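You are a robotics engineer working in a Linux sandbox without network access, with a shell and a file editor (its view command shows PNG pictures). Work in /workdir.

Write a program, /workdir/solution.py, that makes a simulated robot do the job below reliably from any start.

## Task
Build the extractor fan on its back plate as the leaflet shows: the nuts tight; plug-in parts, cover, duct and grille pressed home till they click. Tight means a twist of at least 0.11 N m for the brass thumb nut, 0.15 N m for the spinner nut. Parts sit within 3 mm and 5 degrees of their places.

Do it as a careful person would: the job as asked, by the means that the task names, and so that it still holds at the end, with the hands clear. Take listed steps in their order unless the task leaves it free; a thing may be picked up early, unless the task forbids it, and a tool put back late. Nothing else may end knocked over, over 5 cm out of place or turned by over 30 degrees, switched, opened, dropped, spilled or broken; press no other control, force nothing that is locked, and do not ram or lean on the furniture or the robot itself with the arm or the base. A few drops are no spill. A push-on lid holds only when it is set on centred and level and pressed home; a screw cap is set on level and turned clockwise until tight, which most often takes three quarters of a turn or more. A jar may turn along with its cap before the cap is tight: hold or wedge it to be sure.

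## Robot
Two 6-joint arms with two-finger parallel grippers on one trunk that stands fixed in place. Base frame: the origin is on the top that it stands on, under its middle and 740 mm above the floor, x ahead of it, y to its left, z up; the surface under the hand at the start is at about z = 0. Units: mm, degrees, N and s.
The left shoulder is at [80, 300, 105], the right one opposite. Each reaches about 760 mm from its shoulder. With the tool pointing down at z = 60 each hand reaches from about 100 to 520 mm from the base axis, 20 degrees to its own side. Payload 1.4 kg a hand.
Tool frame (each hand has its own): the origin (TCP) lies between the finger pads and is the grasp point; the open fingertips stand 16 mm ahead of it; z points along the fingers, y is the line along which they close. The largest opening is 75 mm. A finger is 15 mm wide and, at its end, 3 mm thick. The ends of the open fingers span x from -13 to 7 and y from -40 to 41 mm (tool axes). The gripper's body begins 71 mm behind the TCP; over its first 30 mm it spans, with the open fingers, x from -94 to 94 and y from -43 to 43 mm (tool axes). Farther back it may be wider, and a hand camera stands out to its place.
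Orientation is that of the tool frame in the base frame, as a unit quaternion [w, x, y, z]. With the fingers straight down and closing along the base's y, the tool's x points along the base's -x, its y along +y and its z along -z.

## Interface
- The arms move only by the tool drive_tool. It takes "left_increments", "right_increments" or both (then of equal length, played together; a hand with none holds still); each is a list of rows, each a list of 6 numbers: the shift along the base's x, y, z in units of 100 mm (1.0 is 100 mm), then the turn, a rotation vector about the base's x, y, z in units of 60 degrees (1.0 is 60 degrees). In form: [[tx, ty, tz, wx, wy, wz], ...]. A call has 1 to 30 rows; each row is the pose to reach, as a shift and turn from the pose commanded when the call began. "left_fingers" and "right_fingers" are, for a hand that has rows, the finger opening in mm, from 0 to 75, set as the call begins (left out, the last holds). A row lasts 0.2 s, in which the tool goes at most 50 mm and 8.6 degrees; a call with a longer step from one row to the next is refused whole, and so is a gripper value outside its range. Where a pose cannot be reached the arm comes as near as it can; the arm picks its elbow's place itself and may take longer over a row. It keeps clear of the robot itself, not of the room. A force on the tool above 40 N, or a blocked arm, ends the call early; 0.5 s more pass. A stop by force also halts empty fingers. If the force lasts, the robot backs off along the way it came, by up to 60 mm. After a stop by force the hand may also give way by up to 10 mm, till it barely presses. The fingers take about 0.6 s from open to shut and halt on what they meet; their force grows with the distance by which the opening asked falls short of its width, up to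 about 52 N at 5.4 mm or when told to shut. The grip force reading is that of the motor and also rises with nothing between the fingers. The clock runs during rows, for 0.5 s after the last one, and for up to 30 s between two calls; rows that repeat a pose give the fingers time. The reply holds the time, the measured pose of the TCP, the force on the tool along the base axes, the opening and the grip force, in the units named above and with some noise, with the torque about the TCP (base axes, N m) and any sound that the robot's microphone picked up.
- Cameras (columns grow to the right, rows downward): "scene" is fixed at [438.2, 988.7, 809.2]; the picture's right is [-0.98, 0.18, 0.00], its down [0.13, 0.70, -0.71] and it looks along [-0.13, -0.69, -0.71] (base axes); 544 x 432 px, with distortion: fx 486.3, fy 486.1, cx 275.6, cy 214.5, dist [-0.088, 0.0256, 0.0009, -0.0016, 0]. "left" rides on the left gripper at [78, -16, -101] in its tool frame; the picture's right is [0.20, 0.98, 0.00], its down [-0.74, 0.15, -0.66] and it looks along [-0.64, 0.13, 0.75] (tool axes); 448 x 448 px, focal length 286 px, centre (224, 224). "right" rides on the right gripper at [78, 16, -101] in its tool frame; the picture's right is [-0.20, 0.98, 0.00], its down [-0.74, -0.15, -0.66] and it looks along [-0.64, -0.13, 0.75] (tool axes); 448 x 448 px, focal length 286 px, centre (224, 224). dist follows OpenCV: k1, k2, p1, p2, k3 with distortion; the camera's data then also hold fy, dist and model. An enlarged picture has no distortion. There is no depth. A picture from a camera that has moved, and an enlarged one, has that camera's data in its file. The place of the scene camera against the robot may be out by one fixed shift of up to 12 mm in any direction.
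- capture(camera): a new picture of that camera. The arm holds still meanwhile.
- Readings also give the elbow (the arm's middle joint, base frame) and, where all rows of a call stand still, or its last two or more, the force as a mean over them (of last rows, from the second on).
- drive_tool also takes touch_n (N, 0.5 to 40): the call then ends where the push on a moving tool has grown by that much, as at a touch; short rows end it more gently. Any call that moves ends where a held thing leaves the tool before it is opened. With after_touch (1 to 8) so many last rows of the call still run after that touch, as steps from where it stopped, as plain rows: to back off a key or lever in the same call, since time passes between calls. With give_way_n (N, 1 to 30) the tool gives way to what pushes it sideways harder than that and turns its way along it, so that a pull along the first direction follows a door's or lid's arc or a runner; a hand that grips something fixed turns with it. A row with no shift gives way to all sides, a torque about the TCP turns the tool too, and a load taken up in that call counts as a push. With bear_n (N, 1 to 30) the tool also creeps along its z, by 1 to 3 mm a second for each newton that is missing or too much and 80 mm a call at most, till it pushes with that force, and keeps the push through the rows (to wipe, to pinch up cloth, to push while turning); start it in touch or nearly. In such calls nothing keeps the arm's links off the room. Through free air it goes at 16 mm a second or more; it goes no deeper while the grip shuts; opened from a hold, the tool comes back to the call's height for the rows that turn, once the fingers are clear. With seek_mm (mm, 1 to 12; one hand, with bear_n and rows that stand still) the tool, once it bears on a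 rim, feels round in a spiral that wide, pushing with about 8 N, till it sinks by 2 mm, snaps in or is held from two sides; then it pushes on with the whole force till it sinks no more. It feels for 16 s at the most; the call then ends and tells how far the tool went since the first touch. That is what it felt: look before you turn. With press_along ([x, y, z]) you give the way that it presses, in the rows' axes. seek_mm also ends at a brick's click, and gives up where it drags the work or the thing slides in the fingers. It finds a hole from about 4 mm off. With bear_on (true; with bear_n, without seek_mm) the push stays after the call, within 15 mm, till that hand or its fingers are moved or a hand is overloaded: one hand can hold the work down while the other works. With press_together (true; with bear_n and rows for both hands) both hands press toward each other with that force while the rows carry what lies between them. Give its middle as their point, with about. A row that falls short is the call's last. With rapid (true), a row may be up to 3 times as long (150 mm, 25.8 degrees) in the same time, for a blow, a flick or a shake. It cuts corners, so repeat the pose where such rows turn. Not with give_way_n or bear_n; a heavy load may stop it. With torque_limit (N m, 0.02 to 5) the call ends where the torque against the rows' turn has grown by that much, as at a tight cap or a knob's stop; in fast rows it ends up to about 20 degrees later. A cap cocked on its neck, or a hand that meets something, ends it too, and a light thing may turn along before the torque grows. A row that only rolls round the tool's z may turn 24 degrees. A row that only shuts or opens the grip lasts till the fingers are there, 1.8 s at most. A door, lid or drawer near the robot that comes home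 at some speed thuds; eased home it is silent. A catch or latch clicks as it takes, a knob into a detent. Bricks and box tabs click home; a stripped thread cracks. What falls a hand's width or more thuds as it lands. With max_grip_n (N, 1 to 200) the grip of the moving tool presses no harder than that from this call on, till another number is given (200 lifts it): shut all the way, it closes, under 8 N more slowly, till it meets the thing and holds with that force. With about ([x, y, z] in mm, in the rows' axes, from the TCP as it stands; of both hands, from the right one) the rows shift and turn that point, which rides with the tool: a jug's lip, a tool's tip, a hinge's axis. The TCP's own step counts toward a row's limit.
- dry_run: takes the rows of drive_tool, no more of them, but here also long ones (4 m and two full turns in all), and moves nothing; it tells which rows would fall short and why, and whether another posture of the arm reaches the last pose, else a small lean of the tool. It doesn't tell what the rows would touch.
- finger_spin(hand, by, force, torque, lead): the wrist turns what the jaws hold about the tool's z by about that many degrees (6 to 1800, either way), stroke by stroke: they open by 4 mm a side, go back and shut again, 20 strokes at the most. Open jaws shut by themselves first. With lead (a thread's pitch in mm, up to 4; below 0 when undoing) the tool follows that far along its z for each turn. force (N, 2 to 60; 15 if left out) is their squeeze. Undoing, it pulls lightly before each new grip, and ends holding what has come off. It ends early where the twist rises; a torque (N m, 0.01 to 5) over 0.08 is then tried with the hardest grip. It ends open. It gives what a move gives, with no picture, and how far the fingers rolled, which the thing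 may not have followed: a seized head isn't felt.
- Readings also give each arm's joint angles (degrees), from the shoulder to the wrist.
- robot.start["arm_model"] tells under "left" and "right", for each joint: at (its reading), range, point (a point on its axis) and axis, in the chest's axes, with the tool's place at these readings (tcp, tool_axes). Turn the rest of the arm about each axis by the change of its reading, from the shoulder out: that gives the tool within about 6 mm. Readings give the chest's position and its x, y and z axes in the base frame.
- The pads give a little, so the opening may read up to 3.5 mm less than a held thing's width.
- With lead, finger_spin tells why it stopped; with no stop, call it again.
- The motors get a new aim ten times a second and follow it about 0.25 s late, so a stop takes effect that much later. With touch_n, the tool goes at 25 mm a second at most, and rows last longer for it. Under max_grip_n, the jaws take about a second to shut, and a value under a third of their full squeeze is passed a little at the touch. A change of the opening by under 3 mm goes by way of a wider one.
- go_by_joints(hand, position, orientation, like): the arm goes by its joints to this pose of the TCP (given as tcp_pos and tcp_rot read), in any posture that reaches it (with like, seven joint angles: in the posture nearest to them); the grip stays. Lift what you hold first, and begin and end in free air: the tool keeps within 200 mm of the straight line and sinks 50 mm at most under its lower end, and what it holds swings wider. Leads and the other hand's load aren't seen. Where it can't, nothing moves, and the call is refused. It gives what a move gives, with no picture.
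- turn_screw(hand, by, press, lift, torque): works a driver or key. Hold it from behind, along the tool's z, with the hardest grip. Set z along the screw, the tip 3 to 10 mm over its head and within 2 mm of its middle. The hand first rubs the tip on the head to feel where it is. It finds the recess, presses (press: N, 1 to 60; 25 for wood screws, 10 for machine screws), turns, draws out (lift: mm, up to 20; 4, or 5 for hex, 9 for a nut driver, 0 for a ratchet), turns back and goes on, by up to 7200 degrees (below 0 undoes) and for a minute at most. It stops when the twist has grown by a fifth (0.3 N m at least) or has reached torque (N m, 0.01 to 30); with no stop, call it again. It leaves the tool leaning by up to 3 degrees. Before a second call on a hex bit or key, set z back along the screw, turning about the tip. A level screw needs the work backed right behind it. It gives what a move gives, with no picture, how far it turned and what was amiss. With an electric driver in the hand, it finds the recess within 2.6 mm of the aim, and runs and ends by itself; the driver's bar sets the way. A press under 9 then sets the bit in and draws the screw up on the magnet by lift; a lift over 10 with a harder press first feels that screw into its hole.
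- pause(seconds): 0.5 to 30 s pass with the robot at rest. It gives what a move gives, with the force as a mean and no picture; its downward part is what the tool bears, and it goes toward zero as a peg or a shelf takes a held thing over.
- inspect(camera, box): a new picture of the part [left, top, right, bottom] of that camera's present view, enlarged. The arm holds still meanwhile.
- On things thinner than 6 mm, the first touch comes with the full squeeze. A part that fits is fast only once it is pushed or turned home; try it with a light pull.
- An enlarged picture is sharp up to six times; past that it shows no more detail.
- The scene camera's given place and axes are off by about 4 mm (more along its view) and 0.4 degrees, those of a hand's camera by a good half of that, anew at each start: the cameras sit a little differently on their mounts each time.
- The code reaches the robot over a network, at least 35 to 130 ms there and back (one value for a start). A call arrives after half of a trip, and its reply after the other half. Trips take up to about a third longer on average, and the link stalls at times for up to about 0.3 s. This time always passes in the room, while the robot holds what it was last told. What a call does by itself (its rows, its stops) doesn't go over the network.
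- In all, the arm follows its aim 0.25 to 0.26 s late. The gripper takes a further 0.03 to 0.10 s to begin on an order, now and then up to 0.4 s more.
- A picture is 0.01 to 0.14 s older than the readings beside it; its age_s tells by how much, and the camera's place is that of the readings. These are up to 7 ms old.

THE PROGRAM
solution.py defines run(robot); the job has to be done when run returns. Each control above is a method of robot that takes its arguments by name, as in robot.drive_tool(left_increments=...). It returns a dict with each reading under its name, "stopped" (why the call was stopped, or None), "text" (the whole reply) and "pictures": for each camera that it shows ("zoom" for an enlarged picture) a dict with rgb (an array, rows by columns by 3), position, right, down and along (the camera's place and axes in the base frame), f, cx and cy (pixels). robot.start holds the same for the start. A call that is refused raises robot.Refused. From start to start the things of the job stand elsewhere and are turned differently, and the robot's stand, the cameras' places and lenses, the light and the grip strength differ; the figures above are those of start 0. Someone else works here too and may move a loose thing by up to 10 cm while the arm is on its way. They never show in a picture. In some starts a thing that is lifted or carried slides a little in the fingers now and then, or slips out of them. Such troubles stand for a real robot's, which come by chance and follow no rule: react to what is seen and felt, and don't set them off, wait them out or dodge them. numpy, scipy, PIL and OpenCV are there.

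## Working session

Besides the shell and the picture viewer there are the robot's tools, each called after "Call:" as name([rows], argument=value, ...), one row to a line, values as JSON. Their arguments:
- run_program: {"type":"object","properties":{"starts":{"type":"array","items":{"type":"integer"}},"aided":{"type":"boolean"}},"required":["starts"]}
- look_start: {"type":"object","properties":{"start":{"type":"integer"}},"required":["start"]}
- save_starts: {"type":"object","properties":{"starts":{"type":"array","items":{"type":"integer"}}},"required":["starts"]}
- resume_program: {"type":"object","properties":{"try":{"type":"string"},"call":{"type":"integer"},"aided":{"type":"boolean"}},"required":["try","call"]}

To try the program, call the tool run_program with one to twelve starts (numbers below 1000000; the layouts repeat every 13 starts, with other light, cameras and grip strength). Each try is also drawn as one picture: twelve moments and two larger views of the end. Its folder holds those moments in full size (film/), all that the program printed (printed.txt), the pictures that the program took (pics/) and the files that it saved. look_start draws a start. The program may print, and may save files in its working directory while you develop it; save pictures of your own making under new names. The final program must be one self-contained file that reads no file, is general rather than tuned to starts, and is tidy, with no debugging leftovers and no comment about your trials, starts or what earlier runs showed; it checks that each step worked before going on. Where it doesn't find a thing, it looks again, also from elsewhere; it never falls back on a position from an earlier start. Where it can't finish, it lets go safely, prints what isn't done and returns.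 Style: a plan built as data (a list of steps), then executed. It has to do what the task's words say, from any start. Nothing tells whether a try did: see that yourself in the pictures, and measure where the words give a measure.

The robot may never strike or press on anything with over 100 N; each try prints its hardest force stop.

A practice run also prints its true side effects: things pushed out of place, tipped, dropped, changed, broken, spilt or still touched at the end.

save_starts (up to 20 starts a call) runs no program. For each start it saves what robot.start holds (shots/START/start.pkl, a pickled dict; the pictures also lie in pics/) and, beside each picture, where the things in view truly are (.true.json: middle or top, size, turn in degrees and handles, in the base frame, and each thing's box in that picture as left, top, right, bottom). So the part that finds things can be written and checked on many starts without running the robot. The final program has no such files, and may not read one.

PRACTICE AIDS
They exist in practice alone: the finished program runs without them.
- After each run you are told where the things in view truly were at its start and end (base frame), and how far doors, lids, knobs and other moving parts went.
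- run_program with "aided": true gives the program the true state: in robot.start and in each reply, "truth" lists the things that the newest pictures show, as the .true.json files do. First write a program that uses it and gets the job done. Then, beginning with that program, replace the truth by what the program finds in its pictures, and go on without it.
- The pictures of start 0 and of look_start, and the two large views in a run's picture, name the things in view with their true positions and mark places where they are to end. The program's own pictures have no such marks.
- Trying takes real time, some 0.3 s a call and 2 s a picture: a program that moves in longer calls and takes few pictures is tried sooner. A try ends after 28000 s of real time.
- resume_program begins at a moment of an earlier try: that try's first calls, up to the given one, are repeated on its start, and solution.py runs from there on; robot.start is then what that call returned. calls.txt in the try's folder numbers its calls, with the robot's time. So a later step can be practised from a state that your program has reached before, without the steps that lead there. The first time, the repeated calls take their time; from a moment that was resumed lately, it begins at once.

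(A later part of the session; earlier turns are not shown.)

```bash
cd /workdir; cat src/a_geometry.py src/b_solids.py src/c_models.py
```

```text
"""Builds the extractor fan on its back plate, in the order of the leaflet.

Everything is found with the hand cameras, by fitting solid models to the edges in their pictures.
The back plate serves as the gauge that shows where the hands truly are.
Lengths are in mm, joint angles in degrees; a pose is a 4 x 4 matrix.
"""
from dataclasses import dataclass, replace
from functools import cached_property, lru_cache
from itertools import islice, product

import cv2
import numpy as np
from scipy.spatial import ConvexHull
from scipy.spatial.transform import Rotation

# ---------------------------------------------------------------------------------------------- geometry

X, Y, Z = np.eye(3)
DOWN = np.diag([-1.0, 1.0, -1.0])


def norm(v):
    return np.linalg.norm(v, axis=-1)


def unit(v):
    return v / np.maximum(norm(v), 1e-12)[..., None]


def turn(degrees):
    """The rotation matrix of a rotation vector given in degrees."""
    return cv2.Rodrigues(np.radians(np.asarray(degrees, float)))[0]


def turn_of(R):
    """The rotation vector, in degrees, of a rotation matrix or a pose."""
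    return np.degrees(Rotation.from_matrix(R[..., :3, :3]).as_rotvec())


def pose(p=(0, 0, 0), R=None):
    T = np.eye(4)
    T[:3, 3] = p
    if R is not None:
        T[:3, :3] = R
    return T


def standing(x, y, yaw=0.0, z=0.0):
    return pose((x, y, z), turn(Z * yaw))


def inverse(T):
    return pose(-T[:3, 3] @ T[:3, :3], T[:3, :3].T)


def carry(T, points):
    return np.asarray(points, float) @ T[:3, :3].T + T[:3, 3]


def twist(step):
    """The pose of a shift and a rotation vector."""
    return pose(step[:3], turn(step[3:]))


def twist_of(T):
    return np.r_[T[:3, 3], turn_of(T)]


def shifted(T, by):
    return pose(T[:3, 3] + by, T[:3, :3])


def gap(A, B):
    """The shift and the turn, in base axes, that lead from pose A to pose B."""
    return np.r_[B[:3, 3] - A[:3, 3], turn_of(B[:3, :3] @ A[:3, :3].T)]


def between(A, B, share):
    step = gap(A, B) * share
    return pose(A[:3, 3] + step[:3], turn(step[3:]) @ A[:3, :3])


def yaw_of(T):
    return np.degrees(np.arctan2(T[1, 0] - T[0, 1], T[0, 0] + T[1, 1]))


def tilt_of(T):
    return np.degrees(np.arccos(np.clip(T[2, 2], -1, 1)))


def wrap(angle, period=360.0):
    return (angle + period / 2) % period - period / 2


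def heading(degrees):
    a = np.radians(degrees)
    return np.stack([np.cos(a), np.sin(a), np.zeros_like(a)], -1)


def adjust(misses, state, rounds=4):
    """The state at which the misses, given in standard deviations, are least; large ones count for less."""
    for round_number in range(rounds):
        miss = misses(state)
        J = np.stack([(misses(state + 1e-3 * d) - miss) / 1e-3 for d in np.eye(len(state))], 1)
        step, trust = np.zeros(len(state)), np.ones(len(miss))
        for _ in range(6 if round_number else 1):
            step = -np.linalg.solve(J.T @ (J * trust[:, None]) + 1e-6 * np.eye(len(state)), J.T @ (trust * miss))
            trust = 1 / (1 + ((miss + J @ step) / 4) ** 2)
        state = state + step
    return state


# ---------------------------------------------------------------------------------------------- solids

def tone(rgb):
    """Colours on a log scale, where light, exposure and colour cast drop out of differences."""
    return np.log(np.asarray(rgb, np.float32) + 8.0)


class Solid:
    """A piece of a model: `edges` holds points on its edges, their directions and the two faces' normals."""

    def __init__(self, colour, side, bevel, edges, corners, traced):
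        self.tones = np.array([tone(colour), tone(np.multiply(colour, 0.72) if side is None else side)])
        self.bevel, self.edges, self.corners, self.traced = bevel, edges, corners, traced

    def outline(self, eye):
        return self.edges


class Hull(Solid):
    """The convex hull of some points."""

    def __init__(self, points, colour, side=None, bevel=0.0, step=2.5, traced=True):
        points = np.asarray(points, float)
        hull = ConvexHull(points)
        _, first = np.unique(hull.equations.round(6) + 0.0, axis=0, return_index=True)
        self.planes = hull.equations[first]
        found = {}
        for i, triangle in enumerate(hull.simplices):
            for k, j in enumerate(hull.neighbors[i]):
                normals = hull.equations[[i, j], :3]
                if normals[0] @ normals[1] < 0.999:
                    found[tuple(sorted(np.delete(triangle, k)))] = normals
        rows = []
        for (i, j), normals in sorted(found.items()):
            a, b = points[i], points[j]
            n = int((norm(b - a) - 2 * bevel) / step + 0.37)
            rows += [[a + (b - a) * (k + 1) / (n + 1), unit(b - a), *normals] for k in range(n)]
        super().__init__(colour, side, bevel, np.array(rows).reshape(-1, 4, 3), points, traced)

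    def hit(self, eye, rays):
        """How far along each ray the solid begins, and the upward part of its normal there."""
        slope = rays @ self.planes[:, :3].T
        t = -(self.planes[:, :3] @ eye + self.planes[:, 3]) / np.where(abs(slope) < 1e-9, 1e-9, slope)
        entries = np.where(slope <= -1e-9, t, -np.inf)
        face = entries.argmax(1)
        near, far = entries.max(1), np.where(slope > -1e-9, t, np.inf).min(1)
        return np.where((near < far) & (near > 0), near, np.inf), self.planes[face, :3]

    def distance(self, points):
        return (points @ self.planes[:, :3].T + self.planes[:, 3]).max(-1)


class Round(Solid):
    """An upright cylinder or cone, with a bore if given."""

    def __init__(self, radius, z0, z1, colour, side=None, at=(0, 0), top_radius=None, bore=0.0, bevel=0.0,
                 step=1.5, traced=True):
        self.at, self.z0, self.z1, self.bore, self.step = np.array([*at, 0.0]), z0, z1, bore, step
        self.radius = radius
        self.flare = 0.0 if top_radius is None else (top_radius - radius) / (z1 - z0)
        out = heading(np.linspace(0, 360, int(np.clip(6.3 * radius / step, 16, 90)), endpoint=False))
        wall = unit(out - self.flare * Z)
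        rims = [(self.radius_at(z0), z0, -Z, wall), (self.radius_at(z1), z1, Z, wall)]
        if bore:
            rims += [(bore, z0, -Z, -out), (bore, z1, Z, -out)]
        edges = np.concatenate([np.stack([self.at + r * out + z * Z, np.cross(Z, out), 0 * out + face, other], 1)
                                for r, z, face, other in rims])
        super().__init__(colour, side, bevel, edges, edges[::2, 0], traced)

    def radius_at(self, z):
        return self.radius + self.flare * (z - self.z0)

    def outline(self, eye):
        """The rims, and the two lines along which the wall turns away from the eye."""
        to_eye = eye - self.at
        share = self.radius_at(eye[2]) / max(norm(to_eye[:2]), 1e-6)
        count = int((self.z1 - self.z0 - 2 * self.bevel) / self.step)
        if abs(share) >= 1 or count < 1:
            return self.edges
        z = np.linspace(self.z0, self.z1, count + 2)[1:-1, None]
        rows = [self.edges]
        for sign in (-1, 1):
            out = heading(np.degrees(np.arctan2(to_eye[1], to_eye[0]) + sign * np.arccos(share)))
            wall, along = unit(out - self.flare * Z), unit(Z + self.flare * out)
            lean = 0.02 * np.cross(wall, along)
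            rows.append(np.stack(np.broadcast_arrays(self.at + self.radius_at(z) * out + z * Z, along,
                                                     wall + lean, wall - lean), 1))
        return np.concatenate(rows)

    def hit(self, eye, rays):
        o = eye - self.at
        dz = np.where(abs(rays[:, 2]) < 1e-9, 1e-9, rays[:, 2])
        ends = np.sort(np.array([self.z0 - o[2], self.z1 - o[2]])[:, None] / dz, 0)

        def inside(radius, flare):
            a = rays[:, 0] ** 2 + rays[:, 1] ** 2 - (flare * dz) ** 2
            a = np.where(abs(a) < 1e-12, 1e-12, a)
            b = rays[:, :2] @ o[:2] - radius * flare * dz
            square = b * b - a * (o[:2] @ o[:2] - radius ** 2)
            root = np.sqrt(np.maximum(square, 0)) / abs(a)
            low, high = -b / a - root, -b / a + root
            widening = flare * dz > 0
            return (np.where(a > 0, np.where(square > 0, low, np.inf), np.where(widening, high, -np.inf)),
                    np.where(a > 0, high, np.where(widening, np.inf, low)))

        low, high = inside(self.radius_at(o[2]), self.flare)
        near, far = np.maximum(low, ends[0]), np.minimum(high, ends[1])
        normal = np.where((ends[0] >= low)[:, None], -np.sign(dz)[:, None] * Z, unit(X - self.flare * Z))
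        if self.bore:
            low, high = inside(self.bore, 0.0)
            hollow = (low < near) & (near < high)
            near, normal = np.where(hollow, high, near), np.where(hollow[:, None], X, normal)
        return np.where((near < far) & (near > 0), near, np.inf), normal

    def distance(self, points):
        r, z = norm(points[..., :2] - self.at[:2]), points[..., 2]
        outside = np.maximum((r - self.radius_at(z)) / np.hypot(1, self.flare), self.bore - r if self.bore else -r - 99)
        return np.maximum(outside, np.maximum(self.z0 - z, z - self.z1))


def block(xs, ys, zs, colour, place=np.eye(4), **options):
    return Hull(carry(place, [(x, y, z) for x in xs for y in ys for z in zs]), colour, **options)


class Model:
    """Some solids. The edges of the first few, as many as `fine` tells, are sampled closely."""

    def __init__(self, solids, fine=0):
        self.solids, self.fine = solids, fine
        self.corners = np.concatenate([s.corners for s in solids])
        self.low, self.high = self.corners.min(0), self.corners.max(0)
        self.middle = (self.low + self.high) / 2
        self.reach = norm(self.corners - self.middle).max()

    def distance(self, points):
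        return np.min([s.distance(points) for s in self.solids], 0)

    @cached_property
    def cloud(self):
        """Points all over the surface."""
        spacing = np.clip(self.reach / 7, 3, 10)
        grid = np.stack(np.meshgrid(*[np.linspace(a + 0.01, b - 0.01, int((b - a) / spacing) + 2)
                                      for a, b in zip(self.low, self.high)]), -1).reshape(-1, 3)
        depth = -self.distance(grid)
        points = np.concatenate([s.corners for s in self.solids] + [s.edges[:, 0] for s in self.solids]
                                + [grid[(depth > 0) & (depth < spacing / 2)]])
        sparse = points[np.unique(np.round(points / spacing * 1.5), axis=0, return_index=True)[1]]
        return np.concatenate([sparse] + [s.edges[::2, 0] for s in self.solids[:self.fine]])


@dataclass(eq=False)
class Body:
    """A model at a pose. An unsure one only hides things: the edges next to it are not used."""
    model: Model
    T: np.ndarray
    unsure: bool = False

    def moved(self, by):
        return Body(self.model, by @ self.T, self.unsure)

    @property
    def middle(self):
        return carry(self.T, self.model.middle)


def cast(bodies, eye, rays):
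    """For each ray the distance, the tone and the number of the first solid that it meets (-1: the table)."""
    depth = np.where(rays[:, 2] < -1e-6, -eye[2] / np.minimum(rays[:, 2], -1e-6), 1e5) + 0.5
    tones = np.tile(tone(TABLE), (len(rays), 1))
    which = np.full(len(rays), -1)
    first = 0
    for body in bodies:
        to_middle = body.middle - eye
        near = np.flatnonzero(to_middle @ to_middle - (rays @ to_middle) ** 2 < (body.model.reach + 1) ** 2)
        if len(near):
            R = body.T[:3, :3]
            own_eye, own_rays = (eye - body.T[:3, 3]) @ R, rays[near] @ R
            for k, solid in enumerate(body.model.solids):
                t, normal = solid.hit(own_eye, own_rays)
                met = t < depth[near]
                at = near[met]
                depth[at], which[at] = t[met], first + k
                tones[at] = np.nan if body.unsure else solid.tones[(abs(normal[met, 2]) < 0.5).astype(int)]
        first += len(body.model.solids)
    return depth, tones, which


# ---------------------------------------------------------------------------------------------- models

TABLE, WHITE, WOOD, VENT = (58, 82, 68), (170, 168, 158), (135, 95, 55), (98, 98, 96)
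RED, YELLOW, BLACK, BLUE = (135, 38, 35), (160, 118, 28), (30, 30, 30), (40, 70, 115)
BRASS, OLIVE, COPPER = (150, 115, 45), (66, 64, 24), (75, 42, 18)
STEEL, IRON, GREY = (92, 92, 90), (58, 58, 56), (115, 115, 112)

# The plate's frame lies on the table under the middle of the duct ring, with x toward the sockets.
DECK = 18.0
STUD_ANGLES = (90.0, 210.0, 330.0)
STUDS = 44 * heading(np.array(STUD_ANGLES))
STUD_TOP, RING_TOP, SOCKET_TOP, SOCKET_X = DECK + 25, DECK + 6, DECK + 6.3, 96.0


def plate_model():
    solids = [block((-92, 142), (-88, 88), (0, 12), WOOD, bevel=2, step=5),
              block((-73, 123), (-73, 73), (12, DECK), WHITE, bevel=2, step=5),
              Round(58.9, DECK, RING_TOP - 0.3, WHITE, bore=55.1, bevel=0.4),
              Round(12.3, DECK, SOCKET_TOP - 0.3, YELLOW, at=(SOCKET_X, 40), bore=9.45, bevel=0.3, step=2)]
    for k, half in zip(range(-2, 3), (16.0, 44.35, 53.0, 44.35, 16.0)):
        solids.append(block((-half, half), 21.04 * k + np.array([-9.3, 9.3]), (DECK - 1, DECK + 0.1), VENT,
                            side=VENT, step=3))
    solids += [Round(3, DECK, STUD_TOP, STEEL, at=stud[:2], bevel=1.5) for stud in STUDS]
    for sign in (-1, 1):
        for y, a, b, colour in ((0, 14.5, 8.5, RED), (-40, 10.5, 9.5, BLACK)):
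            for xs, ys in (((sign * a, sign * (a + 2.75)), (-b - 2.75, b + 2.75)),
                           ((-a, a), (sign * b, sign * (b + 2.75)))):
                solids.append(block(xs, ys, (DECK, SOCKET_TOP), colour, standing(SOCKET_X, y), bevel=0.5, step=2))
        solids.append(block((SOCKET_X - 18.5, SOCKET_X + 18.5), (sign * 56.5, sign * 59.5), (DECK, DECK + 4.6), WHITE,
                            bevel=0.5))
        solids += [block((x - 10, x + 10), (sign * 69, sign * 85.2), (12, DECK + 1.8), STEEL, bevel=0.8) for x in (-58, 55)]
    return Model(solids)


def motor_model():
    solids = [Round(21, 0, 15.3, STEEL, (60, 66, 60), bevel=0.5), Round(21.2, 15.3, 24.5, COPPER, COPPER),
              Round(21, 24.5, 30.8, IRON, (80, 80, 76), bevel=1.8), Round(8.8, 30.8, 35, IRON, IRON, bevel=0.5),
              Round(3.9, 35, 78, IRON, (80, 84, 78), bevel=1.2)]
    for angle, stud in zip(STUD_ANGLES, STUDS):
        solids += [Round(8.9, 8, 11, STEEL, at=stud[:2], bore=3.9, bevel=0.3, step=1),
                   block((15, 39), (-7.1, 7.1), (8, 11), STEEL, standing(0, 0, angle), bevel=0.5)]
    return Model(solids)


def impeller_model():
    blades = [block((15, 53), (-12.8, 12.8), (-0.9, 0.9), BLUE, standing(0, 0, angle, 9.4) @ pose(R=turn(32 * X)),
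                    side=BLUE, bevel=0.5) for angle in range(0, 360, 60)]
    return Model([Round(19.3, 0, 30, BLUE, bore=4.1, bevel=1)] + blades)


def grille_model():
    rings = [Round(25 + 8.54 * k, 7.8, 10.3, WHITE, bore=22.1 + 8.54 * k, step=4) for k in range(4)]
    return Model([Round(58.5, 0, 7.8, WHITE, bore=54.65, bevel=0.3), Round(62.5, 7.8, 10.3, WHITE, bore=54.65, bevel=0.3),
                  Round(17.3, 7.8, 24, WHITE, bevel=1)] + rings)


MODELS = {
    "grommet": Model([Round(8, 0, 10, BLACK, (20, 20, 20), bore=3.4, bevel=0.6, step=1)]),
    "motor": motor_model(),
    "thumb nut": Model([Round(6.2, 0, 7, BRASS, OLIVE, bevel=0.4, step=1),
                        Round(8.45, 7, 22, BRASS, OLIVE, bore=3.2, bevel=0.5, step=1)]),
    "damp sensor": Model([block((-10, 10), (-9, 9), (0, 26), BLACK, bevel=1.3, step=1.3)]),
    "timer": Model([block((-14, 14), (-8, 8), (0, 30), RED, bevel=1, step=1.3)]),
    "capacitor": Model([Round(9, 0, 32, YELLOW, bevel=1.4, step=1), Round(7.45, 31, 32.1, VENT, VENT, step=1)]),
    "cover": Model([block((-22, 22), (-63, 63), (0, 42), WHITE, bevel=2.3)]),
    "impeller": impeller_model(),
    "spinner nut": Model([Round(13, 0, 13, GREY, (70, 72, 70), bevel=0.5, step=1),
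                          Round(13, 13, 20, GREY, GREY, top_radius=8, bevel=0.5, step=1)]),
    "duct": Model([Round(62.5, 0, 92, WHITE, bore=59.35, bevel=0.5)]),
    "grille": grille_model(),
}
PLATE = plate_model()
LEAFLET = Model([Hull([(x, y + back, z) for x in (-210, 210) for y, z in ((-96.5, 0), (55, 265)) for back in (0, 4)],
                      WHITE, WHITE, step=6), block((-210, 210), (-94, 96.5), (0, 3), WHITE, step=6)])
MAST = Model([Round(48, 0, 40, GREY), Round(36, 40, 110, BLACK),
              Hull([(x + dx, dy, z) for x, z in ((0, 100), (-110, 480)) for dx in (-26, 26) for dy in (-26, 26)], BLACK)])
ARM_FOOT = Model([block((-42, 42), (-102, 102), (0, 6), BLACK), Round(52, 6, 140, BLACK)])

# Sections through a finger, in the tool's frame: z, the x of its back, and its thickness.
FINGER = ((16, -5.5, 2.0), (0, -19.5, 4.8), (-12, -28, 7), (-48, -54, 22))
TIP = FINGER[0][0]


def finger_solids(opening):
    return [Hull([(x, sign * (opening / 2 + y), z) for z, back, thick in pair
                  for x in (back, 7) for y in (0, thick)], BLACK, BLACK, bevel=0.5, step=1.5)
            for pair in zip(FINGER, FINGER[1:]) for sign in (-1, 1)]


@lru_cache(None)
def hand_model(opening):
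    wide = opening / 2 + 25
    return Model(finger_solids(opening)
                 + [block((-60, 7), (sign * opening / 2, sign * wide), (-62, -48), BLACK, traced=False) for sign in (-1, 1)]
                 + [block((-94, -5), (-max(wide, 43), max(wide, 43)), (-101, -52), BLACK, traced=False)], fine=4)
```

```bash
cd /workdir; cat src/d_vision.py src/e_arm.py
```

```text
# ---------------------------------------------------------------------------------------------- vision

# Hues as the logs of red and of blue over green, less those of the table.
HUES = {"table": (0.0, 0.0), "grey": (0.31, 0.13), "red": (1.2, 0.12), "yellow": (0.5, -0.85), "wood": (0.64, -0.3),
        "blue": (-0.15, 0.58)}


class View:
    """A picture without distortion, and the pose of its camera as the robot reads it."""

    def __init__(self, picture):
        self.rgb = np.ascontiguousarray(picture["rgb"])
        self.size = np.array(self.rgb.shape[1::-1])
        self.f, self.centre = picture["f"], np.array([picture["cx"], picture["cy"]]) - 0.5
        axes = np.array([picture["right"], picture["down"], picture["along"]], float).T
        self.read = pose(picture["position"], Rotation.from_matrix(axes).as_matrix())
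        self.smooth = cv2.GaussianBlur(self.rgb.astype(np.float32), (0, 0), 0.7)

    def project(self, points):
        """Pixels of points in the camera's frame."""
        return points[..., :2] / np.maximum(points[..., 2:], 1.0) * self.f + self.centre

    def rays(self, pixels):
        flat = (np.asarray(pixels, float) - self.centre) / self.f
        return unit(np.concatenate([flat, np.ones_like(flat[..., :1])], -1))

    def holds(self, pixels, margin=0):
        return ((pixels >= margin) & (pixels <= self.size - 1 - margin)).all(-1)

    def sample(self, pixels, image=None):
        at = pixels.astype(np.float32).reshape(len(pixels), -1, 2)
        image = self.smooth if image is None else image
        values = cv2.remap(image, at[..., 0], at[..., 1], cv2.INTER_LINEAR, borderMode=cv2.BORDER_REPLICATE)
        return values.reshape(pixels.shape[:-1] + image.shape[2:])

    @cached_property
    def hues(self):
        """A mask for each hue, and one for black; the green table shows the colour cast and the light."""
        tones = tone(self.smooth)
        chroma = tones[..., ::2] - tones[..., 1:2]
        green = (chroma[..., 0] < -0.18) & (chroma[..., 1] < 0.05) & (chroma[..., 1] > -0.5) & (tones[..., 1] > 3.7)
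        table = np.median(chroma[green], 0) if green.mean() > 0.02 else tone(TABLE)[::2] - tone(TABLE)[1]
        nearest = np.argmin([norm(chroma - table - hue) for hue in HUES.values()], 0)
        bare = (nearest == 0).astype(np.float32) + 1e-4
        light = cv2.blur(tones[..., 1] * bare, (91, 91)) / cv2.blur(bare, (91, 91))
        black = (tones[..., 1] < light - 0.5) & (nearest < 2)
        return {"black": black} | {name: (nearest == k) & ~black for k, name in enumerate(HUES)}

    def spot(self, camera, pixels, z):
        """Where the rays through some pixels meet the level z."""
        rays = self.rays(pixels) @ camera[:3, :3].T
        return camera[:3, 3] + rays * ((z - camera[2, 3]) / np.minimum(rays[..., 2], -0.01))[..., None]


def patches(mask, least):
    """The pixels of each connected patch of a mask that has at least so many."""
    count, labels, stats, _ = cv2.connectedComponentsWithStats(mask.astype(np.uint8))
    return [np.argwhere(labels == k)[:, ::-1] for k in range(1, count) if stats[k, cv2.CC_STAT_AREA] >= least]


def vivid(difference):
    """Weighs a difference of tones so that hue counts for more than brightness, which shadows change."""
    return difference - 0.6 * difference.mean(-1, keepdims=True)


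@dataclass
class Edges:
    """Edge points that a view should show: their places, directions across them, and contrasts."""
    view: View
    points: np.ndarray
    across: np.ndarray
    contrast: np.ndarray
    weight: np.ndarray
    source: np.ndarray

    def pixels(self, camera):
        to_camera = inverse(camera)
        at = self.view.project(carry(to_camera, self.points))
        return at, unit(self.view.project(carry(to_camera, self.points + 0.1 * self.across)) - at)


def edge_points(body, eye):
    """Points on the outline and the creases of a body seen from eye, and the ways across them."""
    own_eye = carry(inverse(body.T), eye)
    parts = [(k, s.outline(own_eye)) for k, s in enumerate(body.model.solids) if s.traced]
    owner = np.concatenate([np.full(len(e), k) for k, e in parts])
    point, along, one, other = np.concatenate([e for _, e in parts]).transpose(1, 0, 2)
    bevel = np.array([s.bevel for s in body.model.solids])[owner, None]
    sight = unit(point - own_eye)
    faces = ((one * sight).sum(1) < 0).astype(int) + ((other * sight).sum(1) < 0)
    across = unit(np.cross(along, sight))
    across *= np.where((across * (one + other)).sum(1) < 0, -1, 1)[:, None]
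    core = point - bevel * (one + other) / (1 + (one * other).sum(1))[:, None]
    point = core + bevel * np.where((faces == 2)[:, None], unit(one + other), across)
    faces[abs((along * sight).sum(1)) > 0.97] = 0
    return carry(body.T, point), across @ body.T[:3, :3].T, faces, owner, bevel[:, 0]


def expected_edges(view, camera, targets, others):
    """The edges of the target bodies that are in plain sight from the camera's pose."""
    eye, rows, first = camera[:3, 3], [], 0
    for body in targets:
        point, across, faces, owner, bevel = edge_points(body, eye)
        rows.append((point, across, faces, owner + first, bevel))
        first += len(body.model.solids)
    point, across, faces, owner, bevel = map(np.concatenate, zip(*rows))
    local = carry(inverse(camera), point)
    source = np.flatnonzero((faces > 0) & (local[:, 2] > 20) & view.holds(view.project(local), 4))
    point, across, faces, owner, bevel = (a[source] for a in (point, across, faces, owner, bevel))
    distance = norm(point - eye)
    aside = np.maximum(1.5 * distance / view.f, 0.3) + 0.45 * bevel
    rays = unit(np.concatenate([point + s * aside[:, None] * across for s in (-1, 1)]) - eye)
    depth, tones, which = (a.reshape(2, len(point), *a.shape[1:]) for a in cast(targets + others, eye, rays))
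    contrast = np.nan_to_num(vivid(tones[1] - tones[0]))
    slack = 4 * aside + 1
    plain = ((which[0] == owner) & (depth > distance - slack).all(0) & (norm(contrast) > 0.12)
             & ((faces == 1) | (which[1] == owner)))
    weight = np.minimum(norm(contrast) / 0.4, 1) * np.where(faces == 2, 1 / (1.5 + 2 * bevel), 1)
    return Edges(view, point[plain], across[plain], unit(contrast[plain]), weight[plain], source[plain])


def edge_strength(change, contrast):
    """How much a change of tone looks like the contrast that is expected."""
    along = (change * contrast).sum(-1)
    return np.maximum(along, 0) * (along / np.maximum(norm(change), 1e-6)) ** 2


def trace(edges, camera, span):
    """Looks across each edge point, span pixels each way. Gives the pixels found and their clearness."""
    at, normal = edges.pixels(camera)
    steps = np.arange(-int(span) - 3, int(span) + 4)
    line = at[:, None] + steps[:, None] * normal[:, None]
    sideways = normal[:, None, ::-1] * (1.2, -1.2)
    colours = sum(edges.view.sample(line + k * sideways) for k in (-1, 0, 1)) / 3
    tones = tone(colours)
    strength = edge_strength(vivid(tones[:, 2:] - tones[:, :-2]), edges.contrast[:, None])
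    peak = (strength[:, 1:-1] >= strength[:, :-2]) & (strength[:, 1:-1] >= strength[:, 2:])
    merit = peak * np.sqrt(strength[:, 1:-1]) * np.exp(-0.7 * (steps[2:-2] / span) ** 2)
    best, row = merit[:, 1:-1].argmax(1) + 2, np.arange(len(at))
    slope = colours[:, 2:] - colours[:, :-2]
    rise = np.maximum((slope * unit(slope[row, best])[:, None]).sum(-1), 0) ** 2
    around = np.arange(-2, 3)
    rise = rise[row[:, None], best[:, None] + around]
    offset = steps[1:-1][best] + rise @ around / np.maximum(rise.sum(1), 1e-12)
    clear = np.clip((strength[row, best] - 0.02) / 0.06, 0, 1) * (merit[row, best - 1] > 0)
    return at + offset[:, None] * normal, normal, clear


def best_shift(edges, camera, span):
    """The shift of the picture, up to span pixels, at which the edges match best, and how well."""
    at, normal = edges.pixels(camera)
    pick = np.linspace(0, len(at) - 1, min(len(at), 160)).astype(int)
    step = max(1.0, span / 16)
    grid = np.arange(-span, span + 0.1, step)
    shifts = np.stack(np.meshgrid(grid, grid), -1).reshape(-1, 2)
    tones = tone(cv2.GaussianBlur(edges.view.smooth, (0, 0), 0.5 * step))
    spots, reach = at[pick, None] + shifts, (step + 0.5) * normal[pick, None]
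    change = vivid(edges.view.sample(spots + reach, tones) - edges.view.sample(spots - reach, tones))
    strength = np.minimum(edge_strength(change, edges.contrast[pick, None]), 0.2) / 0.2
    merit = edges.weight[pick] @ strength / edges.weight[pick].sum() * (1 - 0.1 * (norm(shifts) / span) ** 2)
    return shifts[merit.argmax()], merit.max()


@dataclass
class Fit:
    move: np.ndarray
    match: float
    count: int
    spread: np.ndarray


def fit(views, camera, targets, others, frame, prior, spans):
    """Finds the move of the target bodies that lays their edges on those in the views.

    The move is sought as a twist of `frame` whose parts have the standard deviations `prior`; spans are the
    widths of the search (mm), round by round.
    """
    state, prior = np.zeros(6), np.asarray(prior, float)
    result = Fit(np.eye(4), 0.0, 0, prior)
    for span in spans:
        move = frame @ twist(state) @ inverse(frame)
        found = []
        for view in views:
            edges = expected_edges(view, camera, [b.moved(move) for b in targets], others)
            if len(edges.points):
                scale = view.f / np.median(norm(edges.points - camera[:3, 3]))
                reach = np.clip(span * scale, 2.5, 40)
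                own = carry(inverse(move @ frame), edges.points)
                found.append((view, own, *trace(edges, camera, reach), edges.weight, reach, max(0.5, 0.12 * scale)))
        count = sum(len(f[1]) for f in found)
        if count < 12:
            return result
        weight, clear = (np.concatenate([f[k] for f in found]) for k in (5, 4))
        reach, noise = (np.concatenate([np.full(len(f[1]), f[k]) for f in found]) for k in (6, 7))

        def misses(s):
            T = inverse(camera) @ frame @ twist(s)
            return np.concatenate([((view.project(carry(T, own)) - seen) * normal).sum(1)
                                   for view, own, seen, normal, *_ in found])

        for shrink in (1.0, 0.6, 0.35, 0.25):
            miss = misses(state)
            J = np.stack([(misses(state + 0.01 * d) - miss) / 0.01 for d in np.eye(6)], 1)
            width = np.maximum(reach * shrink, 1.5 * noise)
            trust = weight * clear / (1 + (miss / width) ** 2) ** 2 / (4 * noise ** 2)
            H = J.T @ (J * trust[:, None]) + np.diag(prior ** -2)
            state = state - np.linalg.solve(H, J.T @ (trust * miss) + state / prior ** 2)
        match = weight @ (clear * (abs(misses(state)) < 2.5 * noise)) / weight.sum()
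        result = Fit(frame @ twist(state) @ inverse(frame), match, count, np.sqrt(np.diag(np.linalg.inv(H))))
    return result


# ---------------------------------------------------------------------------------------------- arms

LIMITS = np.array([[-148, 173], [-88, 118], [20, 175], [-88, 88], [2, 178], [-118, 118]], float)
UPPER_ARM, FOREARM, FOREARM_ANGLE, WRIST_DROP = 264.0, np.hypot(245, 60), np.degrees(np.arctan2(245, 60)), 74.0
WRIST_TO_TCP = np.array([44.0, 0.0, 166.26])
PARKED = np.array([-10.0, -12, 105, 80, 90, 0])
WIDE_F, WIDE_SIZE = 286.0, 448
MOUNTS = {"left": twist([78.18, -16.14, -99.42, -34.37, -27.98, 74.69]),
          "right": twist([78.18, 16.12, -99.92, -29.53, -36.18, 96.82])}

# Friction leaves each joint this far short of its aim. A pulse, a one-row jerk of the aim, moves it by
# PULSE_GAIN times what the pulse has beyond PULSE_START (backward, forward).
FRICTION = np.array([0.45, 1.1, 0.75, 0.7, 0.65, 0.5])
STIFFNESS = np.array([80, 80, 80, 10, 10, 10]) * 1000 * np.radians(1)  # N mm for a degree of lag
PULSE_START = np.array([[0.65, 0.65], [2.2, 2.0], [1.55, 1.07], [1.1, 1.1], [1.0, 1.0], [0.9, 0.9]])
PULSE_GAIN = np.array([0.3, 0.55, 0.55, 0.36, 0.38, 0.38])

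# What readings leave out: the joints' offsets, the sag of joints 2 to 5 under weight, the shift and lean of the
# arm's foot, and a twist of the camera's mount.
FLAW_MEAN = np.r_[0, 0, 0, 0, 0, 0, 0.45, 1.0, 2.4, 4.5, 0, 0, 0, 0, -0.7, 0, 0, 0, 0, 0, 0]
FLAW_SPREAD = np.r_[0.4, 0.5, 0.7, 3, 1, 2, 0.15, 0.4, 1.2, 2, 15, 5, 3, 0.8, 0.8, 2, 2, 2, 0.15, 0.15, 0.15]


def upright(degrees):
    """The direction in the arm's plane, as (outward, upward), that leans by so much from the vertical."""
    a = np.radians(degrees)
    return np.array([np.sin(a), np.cos(a)])


def room_of(q):
    """How far each joint is from its limits; a nearly straight elbow has little reach to give."""
    return np.minimum((q - LIMITS[:, 0]) / (1, 1, 5, 1, 1, 1), LIMITS[:, 1] - q)


def legal(q):
    return np.clip(q, LIMITS[:, 0] + 0.3, LIMITS[:, 1] - 0.3)


class Chain:
    """The geometry of one arm with its flaws: where the hand truly is at given readings of the joints."""

    def __init__(self, name, flaws=0 * FLAW_MEAN):
        self.name, self.flaws = name, flaws
        self.side = 1 if name == "left" else -1
        self.foot = twist(np.r_[flaws[10:15], 0] + (60, 300 * self.side, 0, 0, 0, 0))
        self.base = self.foot[:3, 3]
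        self.mount = MOUNTS[name] @ twist(flaws[15:])

    def bones(self, q):
        """Shoulder, elbow, wrist joint and wrist middle in the arm's plane, and the hand's turn against that plane."""
        pitch = q[1] + q[2] + q[3] - 180
        points = np.cumsum([(20, 105), UPPER_ARM * upright(q[1]), FOREARM * upright(q[1] + q[2] - 90 + FOREARM_ANGLE),
                            -WRIST_DROP * upright(pitch)], 0)
        return points, turn(Y * pitch) @ turn(X * self.side * (q[4] - 90)) @ turn(Z * self.side * q[5]) @ DOWN

    def slack(self, q):
        """By how much the joints truly stand beyond their readings."""
        points, R = self.bones(q)
        shoulder, elbow, joint, middle = points[:, 0]
        hand = middle + 60 * R[0, 2]
        loads = [0, elbow + 1.3 * joint + 0.9 * hand - 3.2 * shoulder, 1.3 * joint + 0.9 * hand - 2.2 * elbow,
                 0.9 * hand + 0.4 * middle - 1.3 * joint, -54 * self.side * R[1, 2], 0]
        return self.flaws[:6] + np.r_[0, self.flaws[6:10], 0] * loads / 1000

    def skeleton(self, q):
        """The true points of the joints, and the true pose of the tool."""
        q = q + self.slack(q)
        points, R = self.bones(q)
        swing = self.foot[:3, :3] @ turn(-Z * self.side * q[0])
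        points = self.base + points @ swing[:, ::2].T
        return points, pose(points[-1] + swing @ R @ WRIST_TO_TCP, swing @ R)

    def tool(self, q):
        return self.skeleton(q)[1]

    def camera(self, q):
        return self.tool(q) @ self.mount

    def jacobian(self, q, point=np.zeros(3)):
        """The shift and turn of a point of the tool for one degree of each joint."""
        here = self.tool(q) @ pose(point)
        return np.stack([gap(here, self.tool(q + 0.01 * d) @ pose(point)) * 100 for d in np.eye(6)], 1)

    def solve(self, T, margin=2.0):
        """The joint readings that bring the tool to T, or None if they would come within margin of a limit."""
        T = inverse(self.foot) @ T
        middle = T[:3, 3] - T[:3, :3] @ WRIST_TO_TCP
        azimuth = np.degrees(np.arctan2(middle[1], middle[0]))
        M = turn(-Z * azimuth) @ T[:3, :3] @ DOWN
        pitch, lean, roll = np.degrees([np.arctan2(M[0, 2], M[2, 2]), -np.arcsin(np.clip(M[1, 2], -1, 1)),
                                        np.arctan2(M[1, 0], M[1, 1])])
        span = np.array([norm(middle[:2]) - 20, middle[2] - 105]) + WRIST_DROP * upright(pitch)
        length = norm(span)
        if not 40 < length < UPPER_ARM + FOREARM:
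            return None
        direction = np.degrees(np.arctan2(*span))
        upper, fore = (np.degrees(np.arccos((length ** 2 + a * a - b * b) / (2 * a * length)))
                       for a, b in ((UPPER_ARM, FOREARM), (FOREARM, UPPER_ARM)))
        q2, q3 = direction - upper, upper + fore + 90 - FOREARM_ANGLE
        true = np.array([-self.side * azimuth, q2, q3, pitch + 180 - q2 - q3, 90 + self.side * lean, self.side * roll])
        q = true - self.slack(true - self.slack(true - self.flaws[:6]))
        return q if room_of(q).min() > margin else None


class Arm:
    """Moves one arm by joint angles, and makes up for the friction in its joints."""

    def __init__(self, robot, name):
        self.robot, self.name = robot, name
        self.ideal, self.chain = Chain(name), Chain(name, FLAW_MEAN)
        self.pulse_start = PULSE_START.copy()
        self.held = self.hold = None
        self.clicks = 0
        self.note(robot.start)
        self.home = self.aim = self.sent = self.q
        self.aim_known = False

    def note(self, reply):
        """Takes in the readings; the finer reading of the tool's place sharpens those of the joints."""
        self.reply = reply
        q = np.delete(reply[f"{self.name}_joint angles"], 2)
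        J = self.ideal.jacobian(q)[:3]
        miss = np.array(reply[f"{self.name}_tcp_pos"]) - self.ideal.tool(q)[:3, 3]
        self.q = q + J.T @ np.linalg.solve(J @ J.T + 4 * np.eye(3), miss)
        self.opening = reply[f"{self.name}_grip_width"]
        self.clicks += any(line.startswith("heard") and ("snap" in line or "click" in line) for line in reply["text"].splitlines())
        return reply

    @property
    def tool(self):
        return self.chain.tool(self.q)

    @property
    def camera(self):
        return self.chain.camera(self.q)

    def picture(self, box=None):
        if box is None:
            return View(self.robot.capture(camera=self.name)["pictures"][self.name])
        return View(self.robot.inspect(camera=self.name, box=box)["pictures"]["zoom"])

    def sag(self, q):
        """How far the weight of the held part bends the joints."""
        return self.strain(self.held.kind.weight * Z, self.held.body().middle, q) if self.held else 0

    def drive(self, aims, fingers=None, **options):
        """Plays joint aims as rows, with more rows where a step is too long. Gives the reason of an early stop, or None."""
        corners, orders = [self.sent] + [legal(q + self.sag(q)) for q in aims], []
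        for a, b in zip(corners, corners[1:]):
            step = gap(self.ideal.tool(a), self.ideal.tool(b)) / (3 if options.get("rapid") else 1)
            orders += list(np.linspace(a, b, int(max(norm(step[:3]) / 48, norm(step[3:]) / 8.3)) + 2)[1:])
        if fingers is not None:
            options[f"{self.name}_fingers"] = float(np.clip(fingers, 0, 75))
        for first in range(0, len(orders), 30):
            origin = self.ideal.tool(self.sent)
            rows = [gap(origin, self.ideal.tool(q)) / np.repeat([100, 60], 3) for q in orders[first:first + 30]]
            reply = self.note(self.robot.drive_tool(**{f"{self.name}_increments": np.round(rows, 6).tolist()}, **options))
            if reply["stopped"]:
                self.aim, self.sent, self.aim_known = self.q, self.q, False
                return reply["stopped"]
            self.sent = orders[first + len(rows) - 1]
        self.aim = aims[-1]
        return None

    def anchor(self):
        """Makes the aim known again after a call that changed it by itself. The hand must be in free air."""
        if not self.aim_known:
            q = legal(self.q)
            T = self.ideal.tool(q)
            self.note(self.robot.go_by_joints(hand=self.name, position=T[:3, 3].tolist(), like=np.insert(q, 2, 0).tolist(),
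                                              orientation=np.roll(Rotation.from_matrix(T[:3, :3]).as_quat(), 1).tolist()))
            self.aim, self.sent, self.aim_known = q, q, True

    def rows_along(self, path, speed, spin=5.0):
        """Aims that follow a path of joint angles, easing in and out, by at most speed mm and spin degrees a row."""
        path = np.array(path)
        poses = [self.ideal.tool(q) for q in path]
        steps = np.array([gap(A, B) for A, B in zip(poses, poses[1:])])
        effort = np.maximum(norm(steps[:, :3]) / speed, norm(steps[:, 3:]) / min(spin, speed / 3))
        effort = np.r_[0, np.cumsum(np.maximum(effort, abs(np.diff(path, axis=0)).max(1) / (spin + 2)) + 1e-9)]
        count = int(effort[-1] + 3.2)
        ramp = np.minimum(np.arange(count) + 0.7, count - np.arange(count) - 0.5).clip(0, 2.5)
        times = np.r_[0, np.cumsum(ramp)] / ramp.sum() * effort[-1]
        aims = np.stack([np.interp(times, effort, joint) for joint in path.T], 1)
        lead = FRICTION * np.clip(np.diff(aims, axis=0) / 0.02, -1, 1)
        return list(aims[1:] + lead)

    def follow(self, path, speed=36.0, **options):
        rows = self.rows_along([self.q, *path], speed)
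        return self.drive(rows + [rows[-1]] * 2 + [path[-1]], **options)

    def pulse(self, step):
        """Moves the joints by a small step, and learns how hard a pulse each one needs."""
        before, joints, way = self.q, np.arange(6), (step > 0).astype(int)
        size = self.pulse_start[joints, way] + np.minimum(abs(step) / PULSE_GAIN, 2.2)
        self.drive([before + np.sign(step) * size, before + np.clip(step, -0.8, 0.8)])
        short = (np.minimum(abs(step), 2.2 * PULSE_GAIN) - np.sign(step) * (self.q - before)) * (step != 0)
        self.pulse_start[joints, way] += 0.4 * np.clip(short / PULSE_GAIN, -0.6, 0.6)
        self.pulse_start = np.clip(self.pulse_start, 0.5 * PULSE_START, 1.5 * PULSE_START)

    def line(self, goal):
        """Joint angles along the straight way of the tool to a goal, or None if a part of it is out of reach."""
        start = self.tool
        step = gap(start, goal)
        shares = np.linspace(0, 1, int(max(norm(step[:3]) / 6, norm(step[3:]) / 4)) + 2)[1:]
        path = [self.chain.solve(between(start, goal, share), -1.0) for share in shares]
        return None if any(q is None for q in path) else path

    def trim(self, goal, point, within, lean=0.6, turn_within=0.3, above=0.0):
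        """Brings a point of the tool to where it is at the goal pose, by pulses.

        The shoulder joint, which moves the tool up and down, is left short so that the point stays about `above`
        mm higher. The wrist does the fine work. Gives the angle of the shoulder at which the goal is reached.
        """
        J = self.chain.jacobian(self.q, point)
        weights = np.array([20, 20, 20, 1, 1, 0.5 / turn_within])
        for _ in range(14):
            error = gap(self.tool @ pose(point), goal @ pose(point))
            for joints in ([1, 3, 4, 5], [0, 1, 3, 4, 5], [1, 2, 3, 4, 5], [0, 1, 2, 3, 4, 5]):
                step = np.zeros(6)
                step[joints] = np.linalg.lstsq(J[:, joints] * weights[:, None], error * weights, rcond=None)[0]
                if norm((error - J @ step)[3:5]) < lean and room_of(self.q + step).min() > 0.8:
                    break
            shoulder = self.q[1] + step[1]
            step[1] += above / J[2, 1]
            sideways = norm(J[:2].T) * abs(step)
            needed = (sideways > 0.6 * within) | (abs(step) > [9, 9, 9, 9, 9, turn_within])
            needed[1] = abs(step[1] * J[2, 1]) > max(1.0, 0.45 * above)
            if not needed[[1, 5]].any() and norm(J[:2] @ (step * (np.arange(6) != 1))) < within or not needed.any():
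                break
            self.pulse(step * needed)
        return shoulder

    def lower(self, shoulder):
        """Goes the last few mm by the shoulder joint alone, while friction holds the others where they are."""
        only = np.eye(6)[1]
        step = shoulder - self.q[1]
        if abs(step) > 1.0:
            lead = 0.55 * np.sign(step) * FRICTION[1]
            self.drive([self.q + only * (share * step + lead) for share in (0.4, 0.7, 0.9, 1, 1)] + [self.q + only * step])
        else:
            self.pulse(only * step)

    def strain(self, force, point, q=None):
        """How far beyond the joints their aims must lie for a point of the tool to push with a force."""
        return np.degrees(self.chain.jacobian(self.q if q is None else q, point)[:3].T @ force) / STIFFNESS

    def push(self, goal, force, point, rows=8):
        """Goes for some joint angles while the push of a point of the tool grows to a force."""
        strain = self.strain(force, point)
        step = goal - self.q + strain + FRICTION * np.clip((goal - self.q + strain) / 0.3, -1, 1)
        shares = np.r_[np.linspace(0, 1, rows + 1)[1:], 1, 1]
        return self.drive([self.aim + share * (self.q + step - self.aim) for share in shares])

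    def relax(self):
        """Takes the strain out of the joints."""
        self.drive([self.aim + share * (self.q - self.aim) for share in (0.3, 0.6, 0.85, 1)])

    def rest(self, seconds):
        self.note(self.robot.pause(seconds=seconds))

    def grip(self, opening, rows=3, **options):
        return self.drive([self.aim] * rows, fingers=opening, **options)
```

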